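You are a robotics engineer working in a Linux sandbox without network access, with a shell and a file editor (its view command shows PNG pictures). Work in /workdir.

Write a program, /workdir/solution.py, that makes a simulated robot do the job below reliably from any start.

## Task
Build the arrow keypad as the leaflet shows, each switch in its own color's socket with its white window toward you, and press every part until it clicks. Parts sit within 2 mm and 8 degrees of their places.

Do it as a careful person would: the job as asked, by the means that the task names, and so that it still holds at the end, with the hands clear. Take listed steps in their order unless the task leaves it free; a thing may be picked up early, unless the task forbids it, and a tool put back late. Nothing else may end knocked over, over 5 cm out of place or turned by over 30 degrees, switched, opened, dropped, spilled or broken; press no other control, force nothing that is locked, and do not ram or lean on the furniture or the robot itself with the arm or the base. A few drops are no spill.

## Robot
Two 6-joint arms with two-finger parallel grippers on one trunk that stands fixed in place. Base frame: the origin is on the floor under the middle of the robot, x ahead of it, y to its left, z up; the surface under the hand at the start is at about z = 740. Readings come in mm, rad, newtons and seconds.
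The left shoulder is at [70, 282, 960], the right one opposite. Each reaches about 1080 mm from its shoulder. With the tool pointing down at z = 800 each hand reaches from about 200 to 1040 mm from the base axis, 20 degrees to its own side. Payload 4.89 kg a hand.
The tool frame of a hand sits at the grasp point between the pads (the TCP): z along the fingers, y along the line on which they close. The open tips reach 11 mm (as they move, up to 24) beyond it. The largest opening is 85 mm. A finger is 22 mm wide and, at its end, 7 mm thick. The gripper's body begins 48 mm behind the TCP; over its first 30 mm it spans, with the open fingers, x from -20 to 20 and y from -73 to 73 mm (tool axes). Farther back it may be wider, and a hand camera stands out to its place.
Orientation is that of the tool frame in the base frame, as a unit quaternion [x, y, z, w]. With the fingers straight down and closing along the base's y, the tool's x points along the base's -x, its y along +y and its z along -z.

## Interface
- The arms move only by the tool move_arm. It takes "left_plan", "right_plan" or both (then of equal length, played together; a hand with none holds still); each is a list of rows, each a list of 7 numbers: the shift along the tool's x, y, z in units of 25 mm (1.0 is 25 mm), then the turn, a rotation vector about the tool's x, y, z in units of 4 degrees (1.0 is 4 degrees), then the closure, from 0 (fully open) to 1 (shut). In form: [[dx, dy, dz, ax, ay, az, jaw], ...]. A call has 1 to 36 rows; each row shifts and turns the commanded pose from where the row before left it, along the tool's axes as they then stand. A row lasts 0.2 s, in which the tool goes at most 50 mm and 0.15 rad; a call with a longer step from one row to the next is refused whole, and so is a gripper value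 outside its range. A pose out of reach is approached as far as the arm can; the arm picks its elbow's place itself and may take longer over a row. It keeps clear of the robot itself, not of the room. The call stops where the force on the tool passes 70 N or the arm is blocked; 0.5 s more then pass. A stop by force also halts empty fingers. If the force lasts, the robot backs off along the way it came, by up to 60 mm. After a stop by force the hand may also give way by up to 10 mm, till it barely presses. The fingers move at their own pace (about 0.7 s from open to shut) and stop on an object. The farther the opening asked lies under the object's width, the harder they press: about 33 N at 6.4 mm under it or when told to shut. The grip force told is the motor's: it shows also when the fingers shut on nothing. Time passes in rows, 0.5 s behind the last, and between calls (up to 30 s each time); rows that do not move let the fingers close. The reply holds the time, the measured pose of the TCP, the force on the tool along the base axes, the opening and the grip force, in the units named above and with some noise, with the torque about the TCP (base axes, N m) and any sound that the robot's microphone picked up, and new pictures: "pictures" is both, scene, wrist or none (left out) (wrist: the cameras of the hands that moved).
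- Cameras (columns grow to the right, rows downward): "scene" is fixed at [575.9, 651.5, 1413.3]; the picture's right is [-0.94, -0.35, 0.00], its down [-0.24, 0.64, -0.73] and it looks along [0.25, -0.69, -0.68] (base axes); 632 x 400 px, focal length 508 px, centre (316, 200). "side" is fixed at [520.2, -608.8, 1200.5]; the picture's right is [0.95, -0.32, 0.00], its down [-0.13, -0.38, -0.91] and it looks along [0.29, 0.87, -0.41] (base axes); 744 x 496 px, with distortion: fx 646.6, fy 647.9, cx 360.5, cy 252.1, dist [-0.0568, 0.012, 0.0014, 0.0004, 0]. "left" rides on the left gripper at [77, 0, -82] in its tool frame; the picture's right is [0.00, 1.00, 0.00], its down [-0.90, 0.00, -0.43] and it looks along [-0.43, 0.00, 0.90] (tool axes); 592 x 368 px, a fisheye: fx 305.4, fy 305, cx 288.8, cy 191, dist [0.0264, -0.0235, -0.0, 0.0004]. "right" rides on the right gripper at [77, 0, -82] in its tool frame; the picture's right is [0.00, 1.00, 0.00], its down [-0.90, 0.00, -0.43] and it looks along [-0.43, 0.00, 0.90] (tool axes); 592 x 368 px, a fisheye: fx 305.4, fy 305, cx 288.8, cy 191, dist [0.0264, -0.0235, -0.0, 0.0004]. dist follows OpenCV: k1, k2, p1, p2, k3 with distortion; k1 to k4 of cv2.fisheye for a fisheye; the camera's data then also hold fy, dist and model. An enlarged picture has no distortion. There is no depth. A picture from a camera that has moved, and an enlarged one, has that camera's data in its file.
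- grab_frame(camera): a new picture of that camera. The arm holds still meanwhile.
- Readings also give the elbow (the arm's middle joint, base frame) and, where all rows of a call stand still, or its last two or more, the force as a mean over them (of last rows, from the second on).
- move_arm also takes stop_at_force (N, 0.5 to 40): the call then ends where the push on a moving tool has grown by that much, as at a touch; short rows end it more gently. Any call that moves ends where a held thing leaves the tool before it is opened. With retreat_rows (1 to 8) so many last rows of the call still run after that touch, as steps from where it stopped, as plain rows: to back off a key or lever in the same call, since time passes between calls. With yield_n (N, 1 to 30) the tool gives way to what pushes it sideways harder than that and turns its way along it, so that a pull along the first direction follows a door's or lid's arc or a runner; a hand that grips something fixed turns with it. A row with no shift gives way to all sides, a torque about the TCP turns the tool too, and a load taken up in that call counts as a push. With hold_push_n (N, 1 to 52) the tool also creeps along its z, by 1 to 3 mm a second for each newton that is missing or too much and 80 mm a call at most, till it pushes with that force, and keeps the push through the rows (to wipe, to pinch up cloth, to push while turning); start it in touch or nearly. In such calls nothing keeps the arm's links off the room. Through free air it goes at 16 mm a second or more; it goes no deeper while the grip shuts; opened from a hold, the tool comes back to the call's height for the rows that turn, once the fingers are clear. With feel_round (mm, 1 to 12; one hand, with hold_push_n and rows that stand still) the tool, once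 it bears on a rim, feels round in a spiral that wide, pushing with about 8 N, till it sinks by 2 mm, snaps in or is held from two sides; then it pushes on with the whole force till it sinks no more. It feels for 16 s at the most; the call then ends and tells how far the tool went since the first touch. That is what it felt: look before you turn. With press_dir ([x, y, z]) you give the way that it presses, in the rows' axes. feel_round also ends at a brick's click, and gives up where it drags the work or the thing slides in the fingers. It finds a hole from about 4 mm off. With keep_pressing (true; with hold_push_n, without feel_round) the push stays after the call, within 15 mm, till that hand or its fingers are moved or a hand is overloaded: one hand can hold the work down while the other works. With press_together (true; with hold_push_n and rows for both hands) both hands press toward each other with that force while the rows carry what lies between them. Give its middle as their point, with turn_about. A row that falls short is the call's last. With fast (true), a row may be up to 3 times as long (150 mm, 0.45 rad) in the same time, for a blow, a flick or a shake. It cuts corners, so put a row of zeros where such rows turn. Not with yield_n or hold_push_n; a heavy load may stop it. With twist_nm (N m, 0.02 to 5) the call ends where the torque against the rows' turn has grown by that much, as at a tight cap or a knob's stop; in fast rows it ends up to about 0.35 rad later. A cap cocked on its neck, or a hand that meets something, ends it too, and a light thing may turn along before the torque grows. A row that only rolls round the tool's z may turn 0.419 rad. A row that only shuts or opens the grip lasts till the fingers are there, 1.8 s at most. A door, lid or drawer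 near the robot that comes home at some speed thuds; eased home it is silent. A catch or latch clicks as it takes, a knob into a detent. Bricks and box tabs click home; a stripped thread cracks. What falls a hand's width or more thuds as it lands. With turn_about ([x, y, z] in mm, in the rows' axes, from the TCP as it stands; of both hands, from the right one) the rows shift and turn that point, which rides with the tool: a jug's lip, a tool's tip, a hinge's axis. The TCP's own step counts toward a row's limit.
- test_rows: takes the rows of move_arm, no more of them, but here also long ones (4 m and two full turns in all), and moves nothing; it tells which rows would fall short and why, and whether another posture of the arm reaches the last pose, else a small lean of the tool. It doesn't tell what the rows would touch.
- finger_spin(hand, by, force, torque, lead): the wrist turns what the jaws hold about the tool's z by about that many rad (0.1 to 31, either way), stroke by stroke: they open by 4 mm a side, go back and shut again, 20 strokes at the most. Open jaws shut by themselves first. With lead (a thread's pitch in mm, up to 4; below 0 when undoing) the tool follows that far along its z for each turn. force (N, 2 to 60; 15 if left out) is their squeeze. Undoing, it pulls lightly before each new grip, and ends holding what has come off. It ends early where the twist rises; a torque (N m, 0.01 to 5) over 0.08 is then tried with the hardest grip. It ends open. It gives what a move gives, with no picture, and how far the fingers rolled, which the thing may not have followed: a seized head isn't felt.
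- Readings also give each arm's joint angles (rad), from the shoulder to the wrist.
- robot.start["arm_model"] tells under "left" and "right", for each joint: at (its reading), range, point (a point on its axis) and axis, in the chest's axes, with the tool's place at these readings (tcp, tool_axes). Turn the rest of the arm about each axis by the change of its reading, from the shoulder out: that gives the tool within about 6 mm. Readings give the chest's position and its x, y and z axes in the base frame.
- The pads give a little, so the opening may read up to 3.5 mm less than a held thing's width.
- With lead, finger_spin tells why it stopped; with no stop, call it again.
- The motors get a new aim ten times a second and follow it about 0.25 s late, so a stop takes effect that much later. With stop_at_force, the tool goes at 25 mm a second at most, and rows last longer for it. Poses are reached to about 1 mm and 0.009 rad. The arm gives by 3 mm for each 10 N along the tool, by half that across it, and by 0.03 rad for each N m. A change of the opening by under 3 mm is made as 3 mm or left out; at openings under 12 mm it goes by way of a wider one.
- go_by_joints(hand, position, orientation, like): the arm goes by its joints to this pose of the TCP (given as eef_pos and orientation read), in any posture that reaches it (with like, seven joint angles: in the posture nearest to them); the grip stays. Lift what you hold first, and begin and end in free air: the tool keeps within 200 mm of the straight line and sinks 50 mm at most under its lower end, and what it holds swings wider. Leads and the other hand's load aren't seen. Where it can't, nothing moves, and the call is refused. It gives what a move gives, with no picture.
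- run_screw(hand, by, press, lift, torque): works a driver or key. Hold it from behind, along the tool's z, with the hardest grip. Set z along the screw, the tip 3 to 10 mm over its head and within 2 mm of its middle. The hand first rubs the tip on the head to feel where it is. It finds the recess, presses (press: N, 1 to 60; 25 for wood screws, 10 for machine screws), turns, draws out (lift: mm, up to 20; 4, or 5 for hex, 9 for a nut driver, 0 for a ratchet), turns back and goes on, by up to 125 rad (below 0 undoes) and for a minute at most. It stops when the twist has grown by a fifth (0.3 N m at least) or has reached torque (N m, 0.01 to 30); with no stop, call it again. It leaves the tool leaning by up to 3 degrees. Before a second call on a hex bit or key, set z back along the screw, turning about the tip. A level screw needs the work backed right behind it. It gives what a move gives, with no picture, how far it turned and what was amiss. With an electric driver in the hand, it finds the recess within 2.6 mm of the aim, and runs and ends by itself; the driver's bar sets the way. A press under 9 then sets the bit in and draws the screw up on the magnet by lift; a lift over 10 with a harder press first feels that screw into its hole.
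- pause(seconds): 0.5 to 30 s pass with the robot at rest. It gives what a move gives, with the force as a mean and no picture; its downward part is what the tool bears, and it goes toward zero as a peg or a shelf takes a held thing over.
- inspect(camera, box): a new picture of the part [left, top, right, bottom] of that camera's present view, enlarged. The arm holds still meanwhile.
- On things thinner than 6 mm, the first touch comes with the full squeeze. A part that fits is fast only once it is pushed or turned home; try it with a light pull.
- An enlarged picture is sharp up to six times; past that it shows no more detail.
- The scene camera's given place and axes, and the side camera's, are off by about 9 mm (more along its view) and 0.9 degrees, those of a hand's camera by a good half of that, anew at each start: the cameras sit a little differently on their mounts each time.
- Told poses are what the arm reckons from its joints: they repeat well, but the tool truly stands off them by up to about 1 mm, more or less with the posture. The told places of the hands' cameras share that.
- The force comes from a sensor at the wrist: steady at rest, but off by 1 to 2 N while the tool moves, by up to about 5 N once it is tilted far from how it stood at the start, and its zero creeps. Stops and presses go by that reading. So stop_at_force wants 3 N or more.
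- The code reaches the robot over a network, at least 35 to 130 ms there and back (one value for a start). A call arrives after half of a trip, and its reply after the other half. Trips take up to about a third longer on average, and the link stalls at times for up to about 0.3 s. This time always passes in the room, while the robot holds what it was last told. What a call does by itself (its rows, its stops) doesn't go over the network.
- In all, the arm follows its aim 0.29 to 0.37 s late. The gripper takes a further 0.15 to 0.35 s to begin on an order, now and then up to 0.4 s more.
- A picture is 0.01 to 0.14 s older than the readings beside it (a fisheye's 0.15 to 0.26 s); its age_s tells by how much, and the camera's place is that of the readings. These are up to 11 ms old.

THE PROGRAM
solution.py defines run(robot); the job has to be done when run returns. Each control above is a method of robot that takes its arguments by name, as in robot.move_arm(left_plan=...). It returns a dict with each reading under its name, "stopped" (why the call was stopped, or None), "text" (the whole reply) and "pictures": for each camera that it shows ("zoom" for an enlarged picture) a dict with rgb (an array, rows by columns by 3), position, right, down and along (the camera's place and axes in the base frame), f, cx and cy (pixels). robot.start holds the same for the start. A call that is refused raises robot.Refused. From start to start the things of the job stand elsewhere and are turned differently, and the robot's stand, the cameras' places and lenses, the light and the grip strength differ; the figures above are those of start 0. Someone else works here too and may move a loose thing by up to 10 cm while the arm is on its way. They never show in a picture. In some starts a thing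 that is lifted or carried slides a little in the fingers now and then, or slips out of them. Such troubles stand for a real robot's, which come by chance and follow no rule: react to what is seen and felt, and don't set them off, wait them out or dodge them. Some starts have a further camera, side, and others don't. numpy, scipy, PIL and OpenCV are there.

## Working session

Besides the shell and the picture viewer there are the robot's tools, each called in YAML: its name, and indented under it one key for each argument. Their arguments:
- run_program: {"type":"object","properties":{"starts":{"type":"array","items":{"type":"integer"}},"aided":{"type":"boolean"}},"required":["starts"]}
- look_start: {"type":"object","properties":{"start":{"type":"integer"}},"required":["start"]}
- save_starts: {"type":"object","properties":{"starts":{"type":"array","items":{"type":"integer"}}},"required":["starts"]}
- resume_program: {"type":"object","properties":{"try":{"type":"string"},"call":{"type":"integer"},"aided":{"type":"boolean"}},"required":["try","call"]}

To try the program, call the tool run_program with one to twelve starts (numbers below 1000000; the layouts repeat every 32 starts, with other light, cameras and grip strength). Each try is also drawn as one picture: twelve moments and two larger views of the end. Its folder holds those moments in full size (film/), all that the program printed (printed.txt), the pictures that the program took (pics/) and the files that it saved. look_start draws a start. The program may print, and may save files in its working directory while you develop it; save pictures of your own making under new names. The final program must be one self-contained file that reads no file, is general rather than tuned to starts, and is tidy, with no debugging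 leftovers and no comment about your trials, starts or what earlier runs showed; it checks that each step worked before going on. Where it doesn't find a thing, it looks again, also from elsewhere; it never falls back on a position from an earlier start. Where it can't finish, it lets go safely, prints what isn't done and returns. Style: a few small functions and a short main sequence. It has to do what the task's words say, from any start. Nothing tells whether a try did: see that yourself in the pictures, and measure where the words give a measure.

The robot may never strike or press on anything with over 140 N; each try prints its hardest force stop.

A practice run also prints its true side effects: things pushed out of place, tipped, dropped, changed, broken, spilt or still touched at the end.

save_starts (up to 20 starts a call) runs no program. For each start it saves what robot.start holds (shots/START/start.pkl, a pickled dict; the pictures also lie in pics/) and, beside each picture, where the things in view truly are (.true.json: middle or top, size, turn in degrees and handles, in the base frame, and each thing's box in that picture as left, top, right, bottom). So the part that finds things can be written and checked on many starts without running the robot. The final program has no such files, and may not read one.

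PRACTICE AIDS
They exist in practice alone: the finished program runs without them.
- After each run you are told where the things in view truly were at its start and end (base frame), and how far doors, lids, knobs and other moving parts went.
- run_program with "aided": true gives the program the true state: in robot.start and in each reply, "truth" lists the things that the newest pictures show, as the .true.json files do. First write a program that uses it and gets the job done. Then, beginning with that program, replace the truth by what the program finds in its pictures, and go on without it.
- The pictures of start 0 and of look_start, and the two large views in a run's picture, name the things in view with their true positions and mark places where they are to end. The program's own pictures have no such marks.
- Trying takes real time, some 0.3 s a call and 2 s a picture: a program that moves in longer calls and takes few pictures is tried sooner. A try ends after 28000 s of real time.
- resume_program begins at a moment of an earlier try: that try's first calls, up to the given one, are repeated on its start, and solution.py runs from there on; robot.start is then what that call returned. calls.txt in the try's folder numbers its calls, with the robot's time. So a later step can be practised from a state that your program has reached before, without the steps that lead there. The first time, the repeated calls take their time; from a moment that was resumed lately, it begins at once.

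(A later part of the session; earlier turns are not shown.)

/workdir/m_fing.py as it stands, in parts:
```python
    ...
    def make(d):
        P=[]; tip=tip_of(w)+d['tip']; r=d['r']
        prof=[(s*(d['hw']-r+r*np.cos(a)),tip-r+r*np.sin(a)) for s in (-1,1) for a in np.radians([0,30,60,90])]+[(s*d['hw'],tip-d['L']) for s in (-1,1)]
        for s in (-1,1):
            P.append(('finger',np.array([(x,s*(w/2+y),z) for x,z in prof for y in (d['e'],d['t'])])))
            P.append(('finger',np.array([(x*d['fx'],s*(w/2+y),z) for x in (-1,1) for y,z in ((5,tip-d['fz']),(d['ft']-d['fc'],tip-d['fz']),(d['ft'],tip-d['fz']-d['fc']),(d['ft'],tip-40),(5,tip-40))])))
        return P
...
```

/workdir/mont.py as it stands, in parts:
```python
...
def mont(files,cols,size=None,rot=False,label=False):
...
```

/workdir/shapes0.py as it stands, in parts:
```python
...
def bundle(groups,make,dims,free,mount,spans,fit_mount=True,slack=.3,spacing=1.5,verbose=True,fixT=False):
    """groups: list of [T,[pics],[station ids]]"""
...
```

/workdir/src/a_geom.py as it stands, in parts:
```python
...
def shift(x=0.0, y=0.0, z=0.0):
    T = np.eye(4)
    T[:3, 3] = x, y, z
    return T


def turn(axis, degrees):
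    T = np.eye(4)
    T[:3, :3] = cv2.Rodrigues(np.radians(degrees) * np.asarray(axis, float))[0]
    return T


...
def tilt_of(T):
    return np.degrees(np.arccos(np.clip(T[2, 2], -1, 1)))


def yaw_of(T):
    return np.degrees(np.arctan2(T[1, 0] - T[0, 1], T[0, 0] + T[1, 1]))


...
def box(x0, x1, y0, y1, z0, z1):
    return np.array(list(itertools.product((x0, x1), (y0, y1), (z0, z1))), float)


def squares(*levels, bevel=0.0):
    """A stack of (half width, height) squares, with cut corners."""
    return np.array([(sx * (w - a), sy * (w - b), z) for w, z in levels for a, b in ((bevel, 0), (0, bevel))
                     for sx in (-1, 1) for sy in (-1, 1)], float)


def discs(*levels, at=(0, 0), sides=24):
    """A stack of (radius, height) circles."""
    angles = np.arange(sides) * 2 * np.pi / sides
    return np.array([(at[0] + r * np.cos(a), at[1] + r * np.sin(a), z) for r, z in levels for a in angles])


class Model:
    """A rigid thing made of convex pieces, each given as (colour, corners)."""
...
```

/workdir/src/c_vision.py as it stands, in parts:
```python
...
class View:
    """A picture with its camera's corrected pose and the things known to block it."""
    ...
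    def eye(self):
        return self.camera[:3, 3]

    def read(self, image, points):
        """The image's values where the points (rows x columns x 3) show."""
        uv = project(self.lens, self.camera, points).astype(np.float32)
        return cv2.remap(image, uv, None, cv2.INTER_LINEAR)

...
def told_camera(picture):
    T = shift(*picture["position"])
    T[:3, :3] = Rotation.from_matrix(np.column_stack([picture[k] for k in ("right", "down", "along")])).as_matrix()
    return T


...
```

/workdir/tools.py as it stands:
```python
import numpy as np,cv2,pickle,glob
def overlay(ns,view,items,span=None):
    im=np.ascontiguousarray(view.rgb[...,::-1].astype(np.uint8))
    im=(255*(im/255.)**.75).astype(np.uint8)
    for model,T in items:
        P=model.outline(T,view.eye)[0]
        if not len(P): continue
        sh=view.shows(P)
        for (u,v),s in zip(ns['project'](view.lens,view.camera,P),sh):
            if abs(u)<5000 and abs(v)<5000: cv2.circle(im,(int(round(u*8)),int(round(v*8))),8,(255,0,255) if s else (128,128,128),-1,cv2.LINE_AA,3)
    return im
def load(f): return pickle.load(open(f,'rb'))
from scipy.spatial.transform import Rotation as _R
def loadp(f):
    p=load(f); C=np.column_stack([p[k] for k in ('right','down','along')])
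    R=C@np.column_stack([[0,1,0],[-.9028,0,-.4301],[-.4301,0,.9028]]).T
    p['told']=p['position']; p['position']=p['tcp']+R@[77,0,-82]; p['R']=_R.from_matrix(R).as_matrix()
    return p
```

```bash
cd /workdir && cat mont.py && ls runs/010_start0 | head -80 && python3 -c "
import pickle
m=pickle.load(open('mounts.pkl','rb')); print(m.keys())
import glob
from tools import *
for s in (0,28,11,17):
  for f in sorted(glob.glob(f'runs/010_start{s}/part_*_0.pkl')):
    p=load(f); t=p['truth']; print(s,f.split('/')[-1],p['side'],{k:v for k,v in t.items() if k not in('name','box')})
"
```

```text
import sys,cv2,numpy as np
def mont(files,cols,size=None,rot=False,label=False):
    ims=[cv2.imread(f) if isinstance(f,str) else f for f in files]
    if rot: ims=[np.ascontiguousarray(i[::-1,::-1]) for i in ims]
    if size: ims=[cv2.resize(i,(size,int(i.shape[0]*size/i.shape[1])),interpolation=cv2.INTER_AREA if size<i.shape[1] else cv2.INTER_CUBIC) for i in ims]
    h=max(i.shape[0] for i in ims); w=max(i.shape[1] for i in ims)
    out=np.zeros((h*((len(ims)+cols-1)//cols),w*cols,3),np.uint8)
    for k,i in enumerate(ims):
        i=i.copy()
        if label and isinstance(files[k],str): cv2.putText(i,files[k].split('/')[-1][:-4],(3,14),0,.5,(255,0,255),1)
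        out[k//cols*h:k//cols*h+i.shape[0],k%cols*w:k%cols*w+i.shape[1]]=i
    return out
if __name__=='__main__':
    out,cols,size,fl=sys.argv[1:5]
    cv2.imwrite(out,mont(sys.argv[5:],int(cols),int(size),'r' in fl,'l' in fl))
calls.txt
film
film.png
left_case0.pkl
left_case1.pkl
left_case2.pkl
left_case3.pkl
left_case4.pkl
left_case5.pkl
left_case6.pkl
left_fing16.pkl
left_fing26.pkl
left_fing45.pkl
left_fing85.pkl
part_blue-key-switch_3_0.pkl
part_blue-key-switch_3_1.pkl
part_blue-key-switch_3_2.pkl
part_blue-key-switch_3_3.pkl
part_blue-keycap_7_0.pkl
part_blue-keycap_7_1.pkl
part_blue-keycap_7_2.pkl
part_blue-keycap_7_3.pkl
part_display-module_2_0.pkl
part_display-module_2_1.pkl
part_display-module_2_2.pkl
part_display-module_2_3.pkl
part_green-key-switch_6_0.pkl
part_green-key-switch_6_1.pkl
part_green-key-switch_6_2.pkl
part_green-key-switch_6_3.pkl
part_green-keycap_10_0.pkl
part_green-keycap_10_1.pkl
part_green-keycap_10_2.pkl
part_green-keycap_10_3.pkl
part_knurled-knob_11_0.pkl
part_knurled-knob_11_1.pkl
part_knurled-knob_11_2.pkl
part_knurled-knob_11_3.pkl
part_knurled-knob_12_0.pkl
part_knurled-knob_12_1.pkl
part_knurled-knob_12_2.pkl
part_knurled-knob_12_3.pkl
part_purple-controller-module_1_0.pkl
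part_purple-controller-module_1_1.pkl
part_purple-controller-module_1_2.pkl
part_purple-controller-module_1_3.pkl
part_red-key-switch_4_0.pkl
part_red-key-switch_4_1.pkl
part_red-key-switch_4_2.pkl
part_red-key-switch_4_3.pkl
part_red-keycap_8_0.pkl
part_red-keycap_8_1.pkl
part_red-keycap_8_2.pkl
part_red-keycap_8_3.pkl
part_yellow-key-switch_5_0.pkl
part_yellow-key-switch_5_1.pkl
part_yellow-key-switch_5_2.pkl
part_yellow-key-switch_5_3.pkl
part_yellow-keycap_9_0.pkl
part_yellow-keycap_9_1.pkl
part_yellow-keycap_9_2.pkl
part_yellow-keycap_9_3.pkl
pics
printed.txt
right_case0.pkl
right_case1.pkl
right_case2.pkl
right_case3.pkl
right_case4.pkl
right_case6.pkl
right_fing16.pkl
right_fing26.pkl
right_fing45.pkl
right_fing85.pkl
solution.py
dict_keys([(0, 'left'), (0, 'right'), (28, 'left'), (28, 'right'), (11, 'left'), (11, 'right'), (17, 'left'), (17, 'right')])
0 part_blue-key-switch_3_0.pkl left {'centre': [781.0, 268.0, 749.0], 'size': [16.0, 16.0, 19.0], 'yaw': 90.0, 'tilt': 0, 'foot_top_z': [740.0, 759.0]}
0 part_blue-keycap_7_0.pkl left {'centre': [618.0, 150.0, 748.0], 'size': [18.0, 18.0, 12.0], 'yaw': -153.0, 'tilt': 105, 'foot_top_z': [738.0, 758.0]}
0 part_display-module_2_0.pkl right {'centre': [811.0, -145.0, 756.0], 'size': [44.0, 26.0, 13.0], 'yaw': -95.0, 'tilt': 0, 'foot_top_z': [750.0, 763.0]}
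0 part_green-key-switch_6_0.pkl right {'centre': [896.0, 0.0, 748.0], 'size': [16.0, 16.0, 19.0], 'yaw': -5.0, 'tilt': 90, 'foot_top_z': [740.0, 756.0]}
0 part_green-keycap_10_0.pkl left {'centre': [754.0, 305.0, 746.0], 'size': [18.0, 18.0, 12.0], 'yaw': -61.0, 'tilt': 0, 'foot_top_z': [740.0, 752.0]}
0 part_knurled-knob_11_0.pkl left {'centre': [666.0, 153.0, 758.0], 'size': [20.0, 20.0, 16.0], 'yaw': 173.0, 'tilt': 0, 'foot_top_z': [750.0, 766.0]}
0 part_knurled-knob_12_0.pkl right {'centre': [894.0, -92.0, 750.0], 'size': [20.0, 20.0, 16.0], 'yaw': -88.0, 'tilt': 90, 'foot_top_z': [736.0, 764.0]}
0 part_purple-controller-module_1_0.pkl right {'centre': [730.0, -95.0, 757.0], 'size': [21.0, 52.0, 13.0], 'yaw': -132.0, 'tilt': 0, 'foot_top_z': [750.0, 763.0]}
0 part_red-key-switch_4_0.pkl left {'centre': [864.0, 33.0, 759.0], 'size': [16.0, 16.0, 19.0], 'yaw': -15.0, 'tilt': 0, 'foot_top_z': [750.0, 769.0]}
0 part_red-keycap_8_0.pkl left {'centre': [836.0, 89.0, 756.0], 'size': [18.0, 18.0, 12.0], 'yaw': 13.0, 'tilt': 0, 'foot_top_z': [750.0, 762.0]}
0 part_yellow-key-switch_5_0.pkl left {'centre': [584.0, 136.0, 749.0], 'size': [16.0, 16.0, 19.0], 'yaw': 109.0, 'tilt': 0, 'foot_top_z': [740.0, 759.0]}
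0 part_yellow-keycap_9_0.pkl left {'centre': [834.0, 237.0, 756.0], 'size': [18.0, 18.0, 12.0], 'yaw': -49.0, 'tilt': 0, 'foot_top_z': [750.0, 762.0]}
28 part_blue-key-switch_3_0.pkl right {'centre': [736.0, -151.0, 748.0], 'size': [16.0, 16.0, 19.0], 'yaw': -40.0, 'tilt': 75, 'foot_top_z': [738.0, 758.0]}
28 part_blue-keycap_7_0.pkl left {'centre': [691.0, 58.0, 756.0], 'size': [18.0, 18.0, 12.0], 'yaw': -127.0, 'tilt': 0, 'foot_top_z': [750.0, 762.0]}
28 part_display-module_2_0.pkl right {'centre': [505.0, -70.0, 756.0], 'size': [44.0, 26.0, 13.0], 'yaw': 82.0, 'tilt': 0, 'foot_top_z': [750.0, 763.0]}
28 part_green-key-switch_6_0.pkl left {'centre': [393.0, 166.0, 749.0], 'size': [16.0, 16.0, 19.0], 'yaw': -129.0, 'tilt': 0, 'foot_top_z': [740.0, 759.0]}
28 part_green-keycap_10_0.pkl right {'centre': [576.0, -148.0, 756.0], 'size': [18.0, 18.0, 12.0], 'yaw': -148.0, 'tilt': 0, 'foot_top_z': [750.0, 762.0]}
28 part_knurled-knob_11_0.pkl right {'centre': [699.0, -155.0, 758.0], 'size': [20.0, 20.0, 16.0], 'yaw': -84.0, 'tilt': 0, 'foot_top_z': [750.0, 766.0]}
28 part_knurled-knob_12_0.pkl right {'centre': [533.0, -155.0, 758.0], 'size': [20.0, 20.0, 16.0], 'yaw': 18.0, 'tilt': 0, 'foot_top_z': [750.0, 766.0]}
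28 part_purple-controller-module_1_0.pkl right {'centre': [628.0, -197.0, 757.0], 'size': [21.0, 52.0, 13.0], 'yaw': -111.0, 'tilt': 0, 'foot_top_z': [750.0, 763.0]}
28 part_red-key-switch_4_0.pkl left {'centre': [565.0, 282.0, 749.0], 'size': [16.0, 16.0, 19.0], 'yaw': 114.0, 'tilt': 0, 'foot_top_z': [740.0, 759.0]}
28 part_red-keycap_8_0.pkl left {'centre': [582.0, 115.0, 756.0], 'size': [18.0, 18.0, 12.0], 'yaw': 100.0, 'tilt': 0, 'foot_top_z': [750.0, 762.0]}
28 part_yellow-key-switch_5_0.pkl left {'centre': [577.0, 167.0, 759.0], 'size': [16.0, 16.0, 19.0], 'yaw': 15.0, 'tilt': 0, 'foot_top_z': [750.0, 769.0]}
28 part_yellow-keycap_9_0.pkl left {'centre': [717.0, 189.0, 756.0], 'size': [18.0, 18.0, 12.0], 'yaw': -89.0, 'tilt': 0, 'foot_top_z': [750.0, 762.0]}
11 part_blue-key-switch_3_0.pkl left {'centre': [575.0, -81.0, 748.0], 'size': [16.0, 16.0, 19.0], 'yaw': 82.0, 'tilt': 75, 'foot_top_z': [738.0, 758.0]}
11 part_blue-keycap_7_0.pkl left {'centre': [781.0, -40.0, 756.0], 'size': [18.0, 18.0, 12.0], 'yaw': 45.0, 'tilt': 0, 'foot_top_z': [750.0, 762.0]}
11 part_display-module_2_0.pkl right {'centre': [819.0, -408.0, 751.0], 'size': [44.0, 26.0, 13.0], 'yaw': 18.0, 'tilt': 15, 'foot_top_z': [739.0, 763.0]}
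11 part_green-key-switch_6_0.pkl left {'centre': [631.0, -61.0, 759.0], 'size': [16.0, 16.0, 19.0], 'yaw': -22.0, 'tilt': 26, 'foot_top_z': [746.0, 772.0]}
11 part_green-keycap_10_0.pkl left {'centre': [634.0, 63.0, 746.0], 'size': [18.0, 18.0, 12.0], 'yaw': -168.0, 'tilt': 0, 'foot_top_z': [740.0, 752.0]}
11 part_knurled-knob_11_0.pkl left {'centre': [606.0, -219.0, 758.0], 'size': [20.0, 20.0, 16.0], 'yaw': -42.0, 'tilt': 0, 'foot_top_z': [750.0, 766.0]}
11 part_knurled-knob_12_0.pkl right {'centre': [516.0, -275.0, 748.0], 'size': [20.0, 20.0, 16.0], 'yaw': 65.0, 'tilt': 0, 'foot_top_z': [740.0, 756.0]}
11 part_purple-controller-module_1_0.pkl right {'centre': [641.0, -388.0, 757.0], 'size': [21.0, 52.0, 13.0], 'yaw': 41.0, 'tilt': 0, 'foot_top_z': [750.0, 763.0]}
11 part_red-key-switch_4_0.pkl left {'centre': [804.0, -118.0, 759.0], 'size': [16.0, 16.0, 19.0], 'yaw': -31.0, 'tilt': 0, 'foot_top_z': [750.0, 769.0]}
11 part_red-keycap_8_0.pkl right {'centre': [818.0, -302.0, 756.0], 'size': [18.0, 18.0, 12.0], 'yaw': -77.0, 'tilt': 0, 'foot_top_z': [750.0, 762.0]}
11 part_yellow-key-switch_5_0.pkl right {'centre': [508.0, -230.0, 749.0], 'size': [16.0, 16.0, 19.0], 'yaw': 33.0, 'tilt': 0, 'foot_top_z': [740.0, 759.0]}
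11 part_yellow-keycap_9_0.pkl left {'centre': [772.0, 13.0, 746.0], 'size': [18.0, 18.0, 12.0], 'yaw': -166.0, 'tilt': 180, 'foot_top_z': [740.0, 752.0]}
17 part_blue-key-switch_3_0.pkl left {'centre': [766.0, 119.0, 759.0], 'size': [16.0, 16.0, 19.0], 'yaw': 65.0, 'tilt': 0, 'foot_top_z': [750.0, 769.0]}
17 part_blue-keycap_7_0.pkl left {'centre': [611.0, 185.0, 756.0], 'size': [18.0, 18.0, 12.0], 'yaw': 163.0, 'tilt': 0, 'foot_top_z': [750.0, 762.0]}
17 part_display-module_2_0.pkl left {'centre': [577.0, 63.0, 751.0], 'size': [44.0, 26.0, 13.0], 'yaw': -24.0, 'tilt': 15, 'foot_top_z': [739.0, 763.0]}
17 part_green-key-switch_6_0.pkl left {'centre': [707.0, 190.0, 759.0], 'size': [16.0, 16.0, 19.0], 'yaw': 123.0, 'tilt': 0, 'foot_top_z': [750.0, 769.0]}
17 part_green-keycap_10_0.pkl right {'centre': [821.0, 5.0, 756.0], 'size': [18.0, 18.0, 12.0], 'yaw': 177.0, 'tilt': 0, 'foot_top_z': [750.0, 762.0]}
17 part_knurled-knob_11_0.pkl right {'centre': [570.0, -5.0, 748.0], 'size': [20.0, 20.0, 16.0], 'yaw': 8.0, 'tilt': 0, 'foot_top_z': [740.0, 756.0]}
17 part_knurled-knob_12_0.pkl right {'centre': [743.0, -98.0, 758.0], 'size': [20.0, 20.0, 16.0], 'yaw': 180.0, 'tilt': 0, 'foot_top_z': [750.0, 766.0]}
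17 part_purple-controller-module_1_0.pkl right {'centre': [804.0, -60.0, 757.0], 'size': [21.0, 52.0, 13.0], 'yaw': -99.0, 'tilt': 0, 'foot_top_z': [750.0, 763.0]}
17 part_red-key-switch_4_0.pkl left {'centre': [573.0, 289.0, 748.0], 'size': [16.0, 16.0, 19.0], 'yaw': -1.0, 'tilt': 75, 'foot_top_z': [738.0, 758.0]}
17 part_red-keycap_8_0.pkl left {'centre': [553.0, 198.0, 746.0], 'size': [18.0, 18.0, 12.0], 'yaw': 63.0, 'tilt': 0, 'foot_top_z': [740.0, 752.0]}
17 part_yellow-key-switch_5_0.pkl right {'centre': [463.0, 2.0, 749.0], 'size': [16.0, 16.0, 19.0], 'yaw': 138.0, 'tilt': 0, 'foot_top_z': [740.0, 759.0]}
17 part_yellow-keycap_9_0.pkl left {'centre': [525.0, 60.0, 746.0], 'size': [18.0, 18.0, 12.0], 'yaw': -15.0, 'tilt': 0, 'foot_top_z': [740.0, 752.0]}
```

```bash
cd /workdir && python3 -c "
from tools import *
from mont import mont
def im(f): 
    a=load(f)['rgb'][...,::-1]; return (255*(a/255.)**.7).astype(np.uint8)
L=[f'runs/010_start0/part_green-key-switch_6_{n}.pkl' for n in range(4)]+[f'runs/010_start28/part_red-key-switch_4_{n}.pkl' for n in range(4)]+[f'runs/010_start17/part_red-key-switch_4_{n}.pkl' for n in range(4)]
cv2.imwrite('v/a.png',mont([im(f) for f in L],4,420))
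L=[f'runs/010_start0/part_display-module_2_{n}.pkl' for n in range(4)]+[f'runs/010_start28/part_purple-controller-module_1_{n}.pkl' for n in range(4)]+[f'runs/010_start17/part_display-module_2_{n}.pkl' for n in range(4)]
cv2.imwrite('v/b.png',mont([im(f) for f in L],4,420))
"
```

```text
(no output)
```

View /workdir/v/a.png

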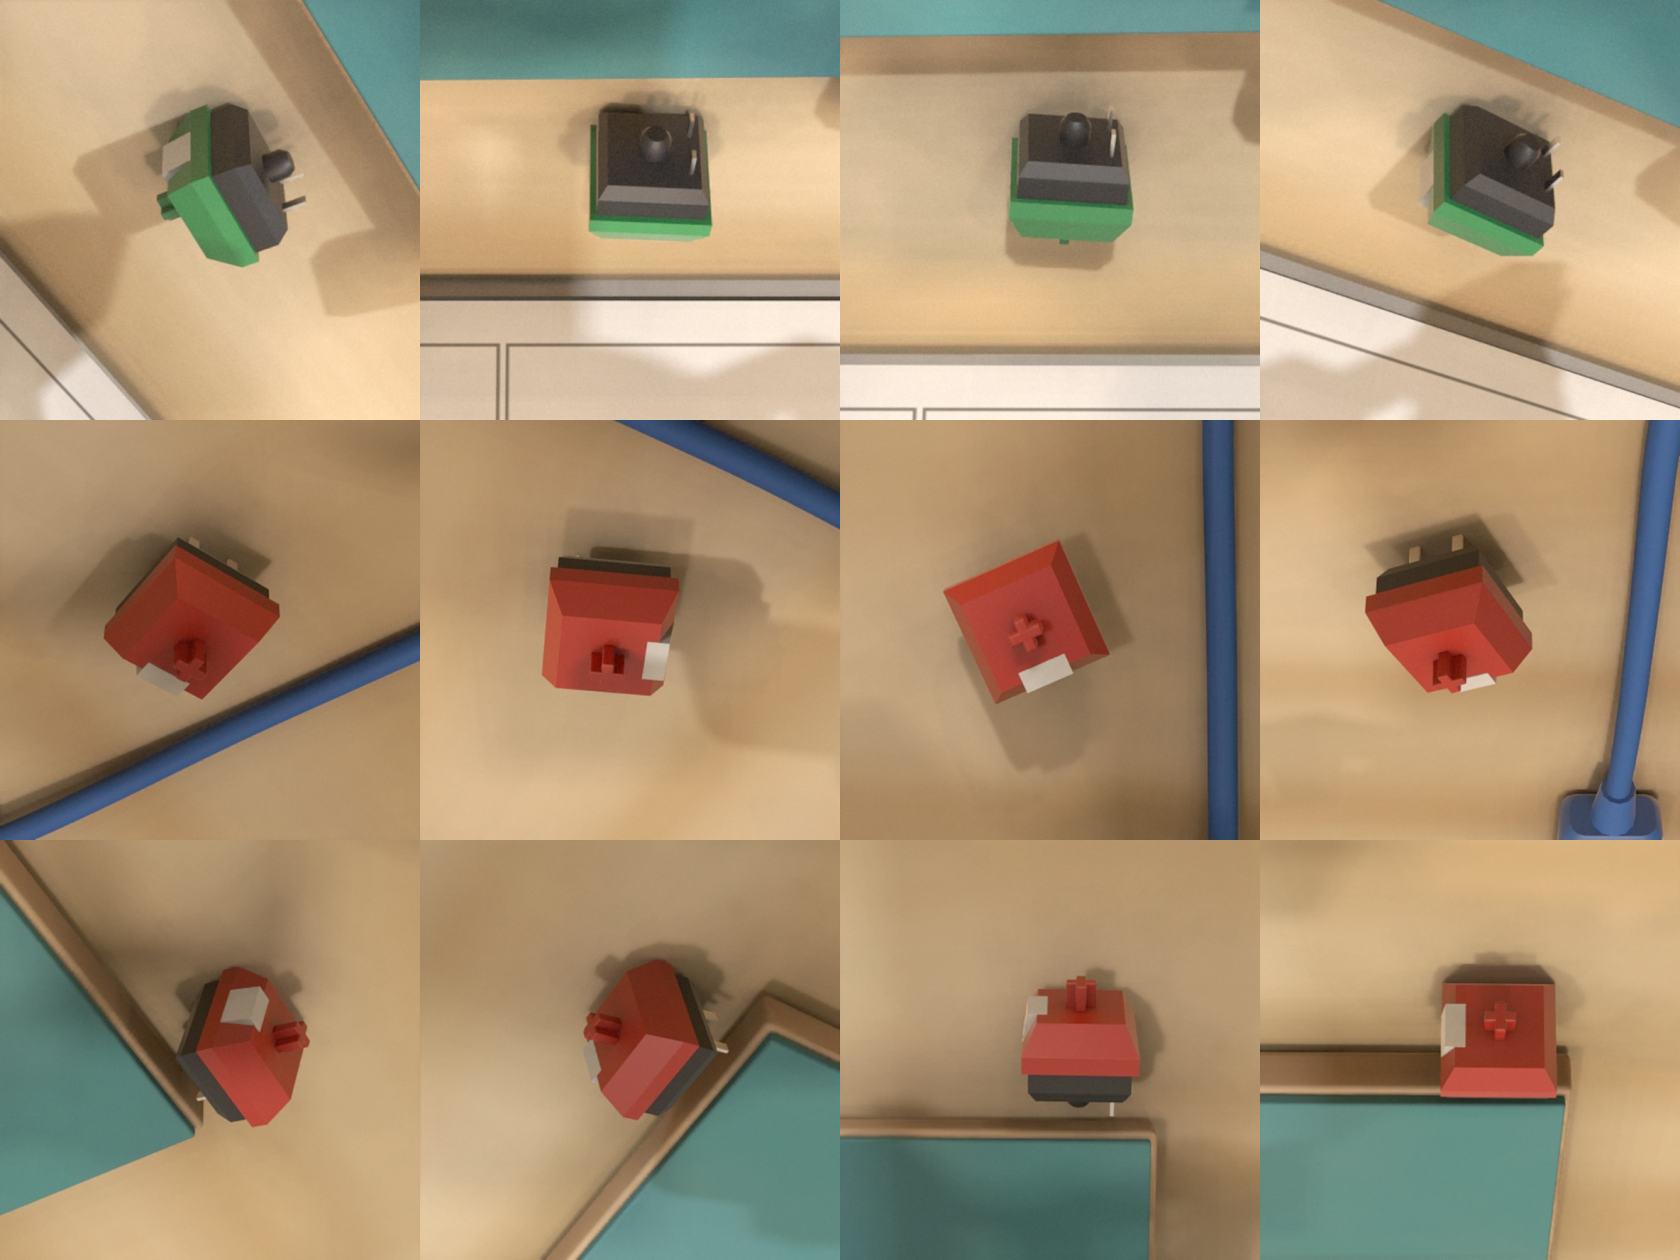

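View /workdir/v/b.png

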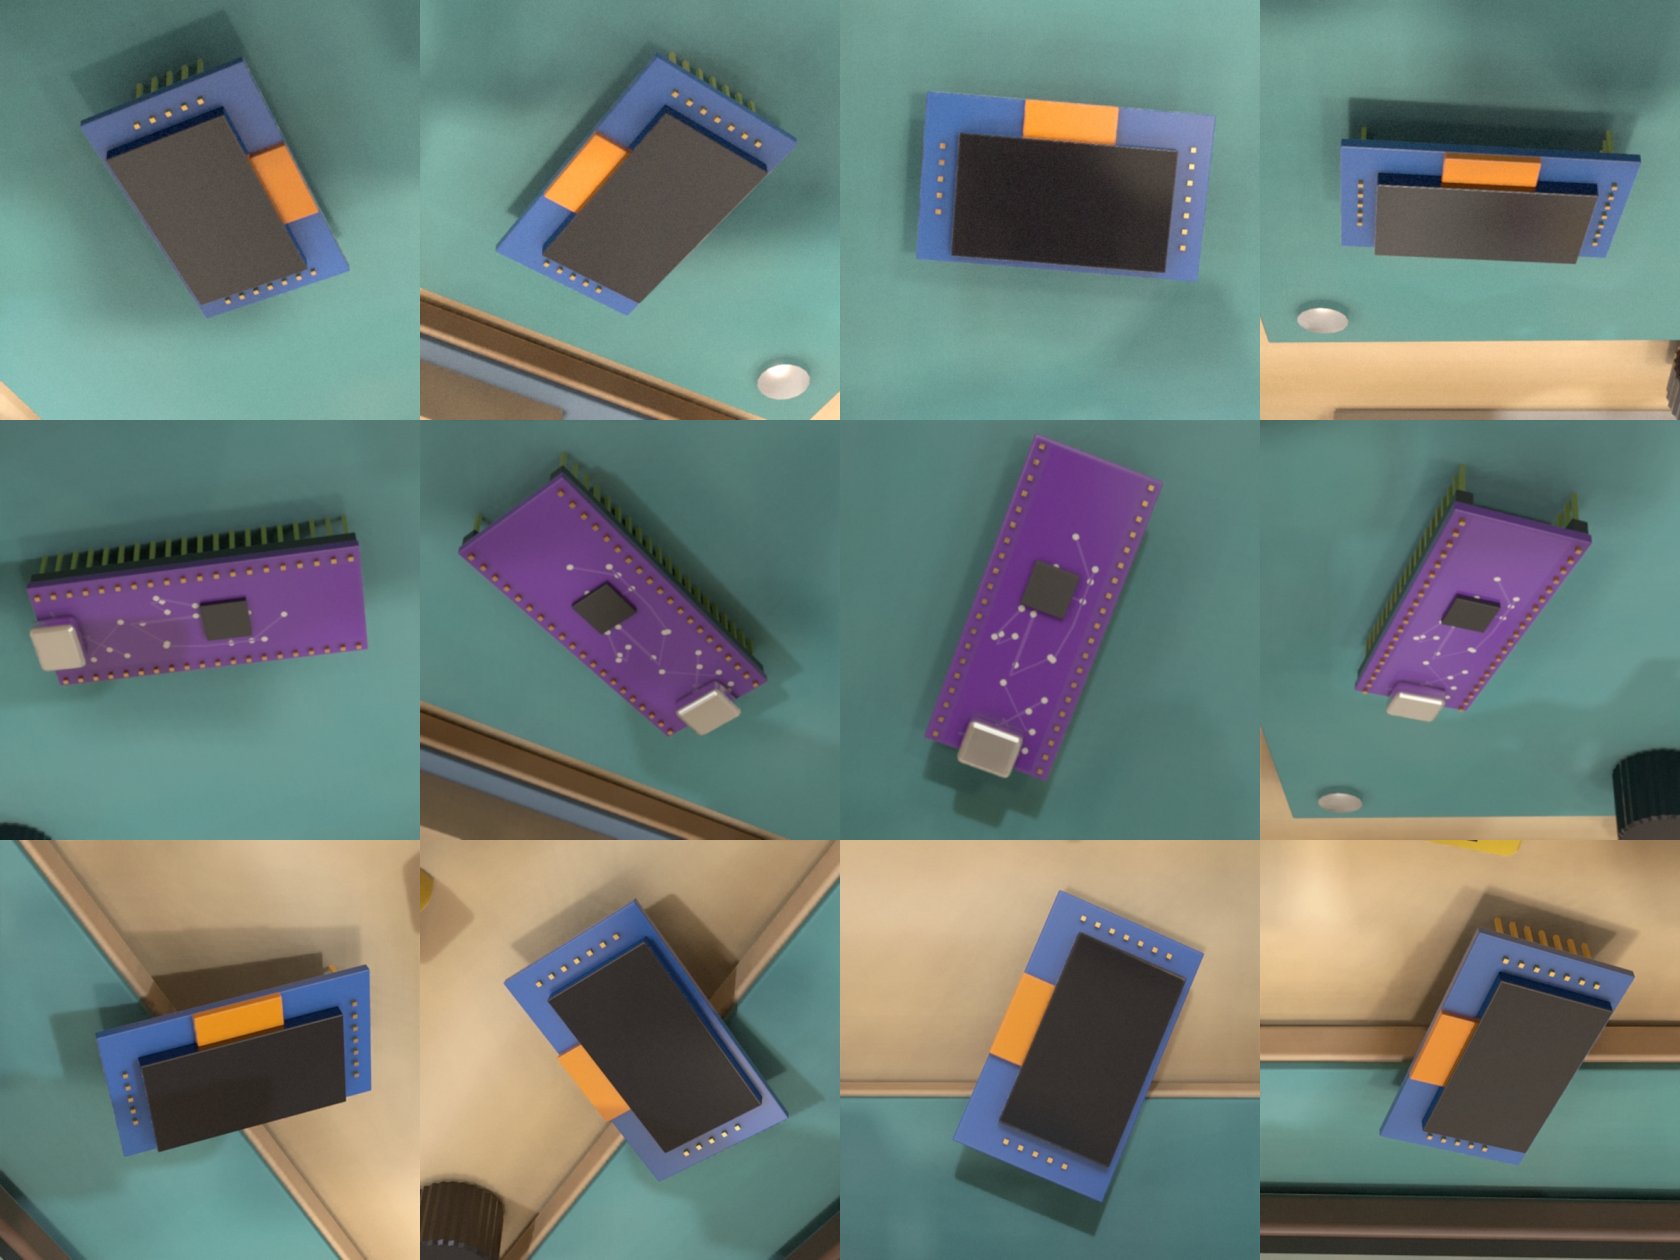

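```bash
cd /workdir && cat > m_dims.py <<'EOF'
exec(open('shapes0.py').read())
import sys
M=load('mounts.pkl')
def sw(d,c):
    return [(c,squares((d['f'],0),(d['f'],d['fh']),(d['t'],d['th']))),
            (c,box(-d['s'],d['s'],-.6,.6,d['th']-1,d['sh'])),(c,box(-.6,.6,-d['s'],d['s'],d['th']-1,d['sh'])),
            ('white',box(-d['wx'],d['wx'],-d['wy0'],-d['wy1'],2.5,d['wh'])),
            ('black',squares((d['b'],0),(d['b'],-d['bh']),(d['b2'],-d['bh2']))),
            ('black',discs((2,-4),(2,-7.3),(1.2,-d['ph']),sides=12))]
SW=dict(f=7.8,fh=2.2,t=6.1,th=6.6,s=2,sh=10.2,wx=3.3,wy0=7,wy1=4,wh=6.8,b=6.95,bh=3,b2=6,bh2=5,ph=8.3)
def cap(d,c):
    return [(c,squares((d['f'],0),(d['f'],d['fh']),(d['t'],d['th']),bevel=d['bev']))]
CAP=dict(f=9,fh=1.5,t=6.3,th=12,bev=.7)
def knob(d,c): return [('black',discs((d['r'],0),(d['r'],d['h1']),(d['r2'],d['h'])))]
KN=dict(r=10,h1=15,r2=9,h=16)
def disp(d,c):
    return [('blue',box(-d['x'],d['x'],-d['y'],d['y'],0,d['t'])),('black',box(-d['sx'],d['sx'],d['sy0'],d['sy1'],1,d['sh'])),
            ('orange',box(-d['rx'],d['rx'],d['ry0'],d['sy0'],1,d['rh']))]
DI=dict(x=22,y=13,t=1.6,sx=16.5,sy0=-7,sy1=12,sh=4.2,rx=7,ry0=-13,rh=2.2)
def ctl(d,c):
    return [('purple',box(-d['x'],d['x'],-d['y'],d['y'],0,d['t'])),('black',box(-d['cx'],d['cx'],d['cy0'],d['cy1'],1,d['ch'])),
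            ('silver',box(-d['ux'],d['ux'],d['uy0'],d['uy1'],1,d['uh'])),
            ('black',box(-d['hx1'],-d['hx0'],-25.4,25.4,-d['hh'],0)),('black',box(d['hx0'],d['hx1'],-25.4,25.4,-d['hh'],0))]
CT=dict(x=10.5,y=25.5,t=1.6,cx=3.5,cy0=-7.5,cy1=-.5,ch=2.6,ux=4.5,uy0=19,uy1=26.5,uh=4.8,hx0=7.6,hx1=10.15,hh=2.5)
K={'switch':(sw,SW,.95),'keycap':(cap,CAP,6),'knob':(knob,KN,8),'display':(disp,DI,-2.1),'controller':(ctl,CT,-1.8)}
kind=sys.argv[1]; make,D,cz=K[kind]
free=[k for k in D if k not in ('ph',)]
ims=[]; allg={}
for s in (0,28,11,17):
  for f in sorted(glob.glob(f'runs/010_start{s}/part_*{kind}*_0.pkl')):
    pics=[load(g) for g in sorted(glob.glob(f[:-5]+'*.pkl'))]; t=pics[0]['truth']
    if t['tilt']!=0 or (s==28 and 'yellow-key-sw' in f) or (s==11 and 'blue-keycap' in f): continue
    for p in pics:
        cam=told_camera(p)@M[s,p['side']]; p['position']=cam[:3,3]; p['right'],p['down'],p['along']=cam[:3,:3].T
    c=t['name'].split()[0]
    T=shift(*t['centre'])@turn(Z,t['yaw'])@shift(z=-cz)
    allg.setdefault(c,[]).append([T,pics,[f+str(i) for i in range(len(pics))],t])
for c,G in allg.items():
    g=[x[:3] for x in G]
    d,_,S=bundle(g,lambda d:make(d,c),D,[],np.eye(4),(2,1.2),fit_mount=False,spacing=.6,verbose=False,slack=.2)
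    d,_,S=bundle(g,lambda d:make(d,c),D,free,np.eye(4),(1,.7,.5,.4,.4),fit_mount=False,spacing=.6,verbose=False,slack=.2)
    print(c,{k:round(float(v),2) for k,v in d.items()})
    for (T,pics,ids),x in zip(g,G):
        print('   ',np.round(T[:3,3]-x[3]['centre'],1),'z',T[2,3].round(2),'yaw',round((yaw_of(T)-x[3]['yaw']+180)%360-180,1),'tilt',round(tilt_of(T),1))
    T,pics,ids=g[0]
    for p,i in zip(pics,ids): ims.append(overlay(globals(),View(p,np.eye(4)),[(Model(make(d,c),.6),shift(*S[i])@T)]))
cv2.imwrite('v/a.png',mont(ims[:8],4,480))
EOF
export OMP_NUM_THREADS=1 OPENBLAS_NUM_THREADS=1; python3 m_dims.py switch
```

```text
blue {'f': 7.82, 'fh': 2.51, 't': 5.91, 'th': 6.73, 's': 2.0, 'sh': 10.31, 'wx': 3.03, 'wy0': 6.63, 'wy1': 4.67, 'wh': 6.86, 'b': 6.99, 'bh': 3.1, 'b2': 5.66, 'bh2': 5.09, 'ph': 8.3}
    [ 0.1  0.5 -1.2] z 747.82 yaw -0.2 tilt 0.3
    [-0.5  0.4 -1.6] z 757.38 yaw 0.2 tilt 0.4
red {'f': 7.81, 'fh': 2.51, 't': 5.93, 'th': 6.73, 's': 1.98, 'sh': 10.35, 'wx': 3.02, 'wy0': 7.57, 'wy1': 4.57, 'wh': 6.9, 'b': 6.97, 'bh': 3.11, 'b2': 6.81, 'bh2': 3.26, 'ph': 8.3}
    [ 0.   0.2 -1. ] z 757.98 yaw 0.1 tilt 0.1
    [ 0.  -0.2 -0.9] z 748.09 yaw 0.0 tilt 0.2
    [ 0.   0.4 -1.4] z 757.63 yaw -0.2 tilt 0.1
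yellow {'f': 7.81, 'fh': 2.49, 't': 5.92, 'th': 6.71, 's': 1.97, 'sh': 10.33, 'wx': 3.01, 'wy0': 7.82, 'wy1': 4.56, 'wh': 6.87, 'b': 6.98, 'bh': 3.14, 'b2': 5.99, 'bh2': 4.61, 'ph': 8.3}
    [-0.1 -0.3 -1.1] z 747.87 yaw 0.1 tilt 0.1
    [-0.7 -0.2 -1. ] z 748.03 yaw -0.4 tilt 0.2
    [ 0.   0.1 -0.5] z 748.48 yaw -0.1 tilt 0.0
green {'f': 7.8, 'fh': 2.51, 't': 5.95, 'th': 6.7, 's': 1.98, 'sh': 10.34, 'wx': 3.02, 'wy0': 7.61, 'wy1': 4.61, 'wh': 6.93, 'b': 7.0, 'bh': 3.06, 'b2': 5.65, 'bh2': 4.36, 'ph': 8.3}
    [ 0.3 -0.5 -0.8] z 748.17 yaw 0.5 tilt 0.2
    [-0.6  0.6 -1.5] z 757.49 yaw -0.6 tilt 0.1
```

View /workdir/v/a.png

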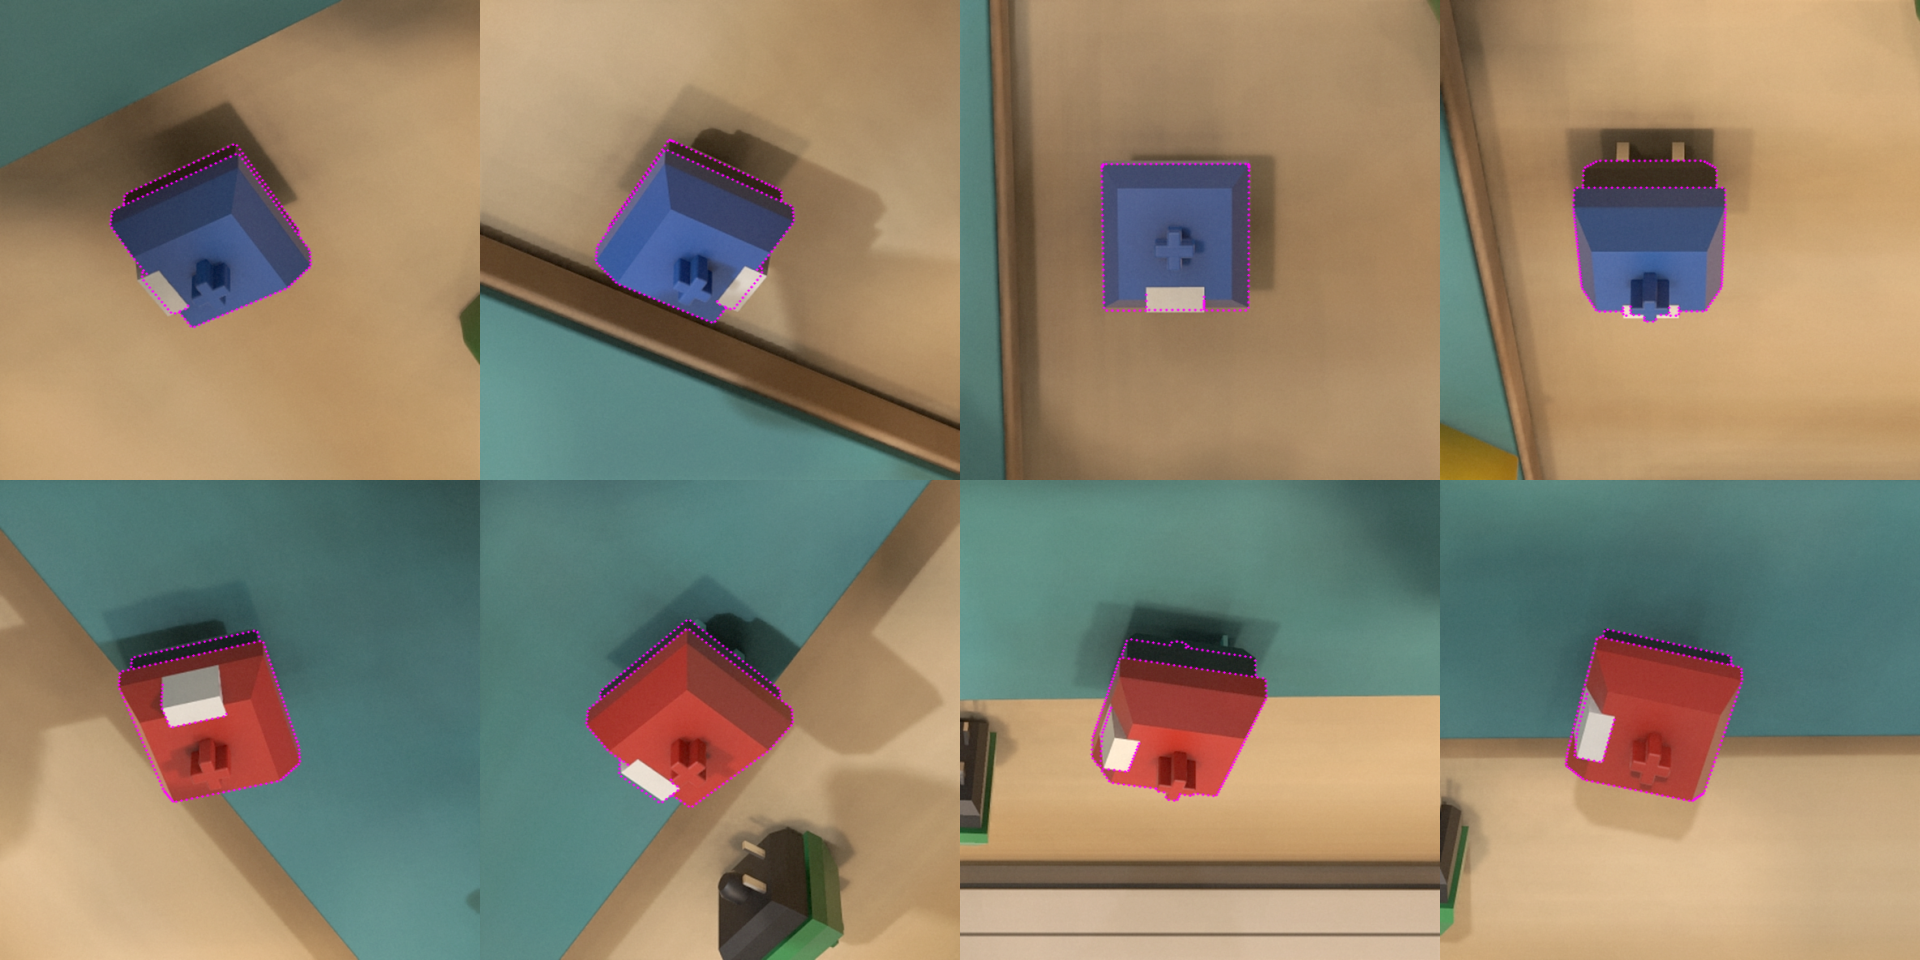

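```bash
cd /workdir && export OMP_NUM_THREADS=1 OPENBLAS_NUM_THREADS=1; python3 m_dims.py keycap; cp v/a.png v/c1.png; python3 m_dims.py knob; cp v/a.png v/c2.png; python3 m_dims.py display; cp v/a.png v/c3.png; python3 m_dims.py controller; cp v/a.png v/c4.png; python3 -c "
import cv2,numpy as np
cv2.imwrite('v/a.png',np.vstack([cv2.imread(f'v/c{i}.png')[:480] for i in (1,2,3,4)]))"
```

```text
green {'f': 8.88, 'fh': 4.11, 't': 6.91, 'th': 11.92, 'bev': 0.84}
    [ 0.2  0.5 -6.5] z 739.54 yaw 0.1 tilt 0.4
    [-0.3 -0.3 -6.1] z 749.88 yaw 0.2 tilt 0.3
    [ 0.4  0.4 -7. ] z 738.99 yaw -0.3 tilt 0.5
    [ 0.1 -0.  -5.7] z 750.29 yaw -0.4 tilt 0.1
red {'f': 8.87, 'fh': 4.36, 't': 6.9, 'th': 11.98, 'bev': 0.83}
    [ 0.1  0.2 -6.5] z 749.45 yaw -0.4 tilt 0.7
    [ 0.3 -0.1 -6.2] z 749.81 yaw -0.5 tilt 0.1
    [-0.9  0.2 -6.9] z 749.13 yaw -0.3 tilt 0.4
    [-1.3  1.5 -6.9] z 739.09 yaw -0.5 tilt 0.2
yellow {'f': 8.94, 'fh': 4.11, 't': 6.96, 'th': 11.76, 'bev': 0.94}
    [-0.1  0.1 -6.2] z 749.77 yaw 0.5 tilt 0.1
    [ 0.3 -0.1 -6. ] z 750.0 yaw -0.2 tilt 0.4
    [-0.4  1.1 -6.6] z 739.39 yaw 0.2 tilt 0.1
blue {'f': 8.97, 'fh': 4.02, 't': 6.92, 'th': 11.87, 'bev': 0.97}
    [ 0.3 -0.2 -6.3] z 749.75 yaw -0.1 tilt 0.4
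    [-0.7  0.8 -6.7] z 749.32 yaw -0.0 tilt 0.3
knurled {'r': 9.9, 'h1': 15.03, 'r2': 8.94, 'h': 15.68}
    [ 0.7 -0.2 -8.1] z 749.9 yaw 1.7 tilt 3.9
    [ 0.3 -0.3 -8. ] z 749.97 yaw 0.3 tilt 1.2
    [ 0.9 -0.2 -8. ] z 749.95 yaw -4.1 tilt 4.2
    [ 1.7 -0.2 -8.6] z 749.43 yaw -3.8 tilt 7.6
    [-1.1 -0.2 -8. ] z 739.98 yaw 2.8 tilt 0.2
    [ 0.5  0.8 -7.2] z 740.76 yaw 0.6 tilt 0.5
    [ 1.6  0.5 -7.6] z 750.43 yaw 1.9 tilt 6.6
display {'x': 22.02, 'y': 12.98, 't': 1.56, 'sx': 16.47, 'sy0': -7.41, 'sy1': 11.37, 'sh': 4.08, 'rx': 7.03, 'ry0': -13.1, 'rh': 2.92}
    [-0.2  0.6  2.4] z 758.35 yaw -0.0 tilt 0.2
    [ 0.  -0.2  2.3] z 758.28 yaw 0.1 tilt 0.1
purple {'x': 10.51, 'y': 25.64, 't': 1.45, 'cx': 3.63, 'cy0': -7.61, 'cy1': -0.4, 'ch': 2.6, 'ux': 4.17, 'uy0': 19.72, 'uy1': 26.38, 'uh': 4.53, 'hx0': 7.69, 'hx1': 10.16, 'hh': 2.52}
    [-0.3  0.6  1.4] z 758.45 yaw 0.9 tilt 0.1
    [-0.1 -0.3  1.3] z 758.33 yaw -0.1 tilt 0.1
    [-0.9  0.4  1.2] z 758.17 yaw 0.1 tilt 0.2
    [-0.7  0.   2. ] z 759.01 yaw 0.6 tilt 0.1
```

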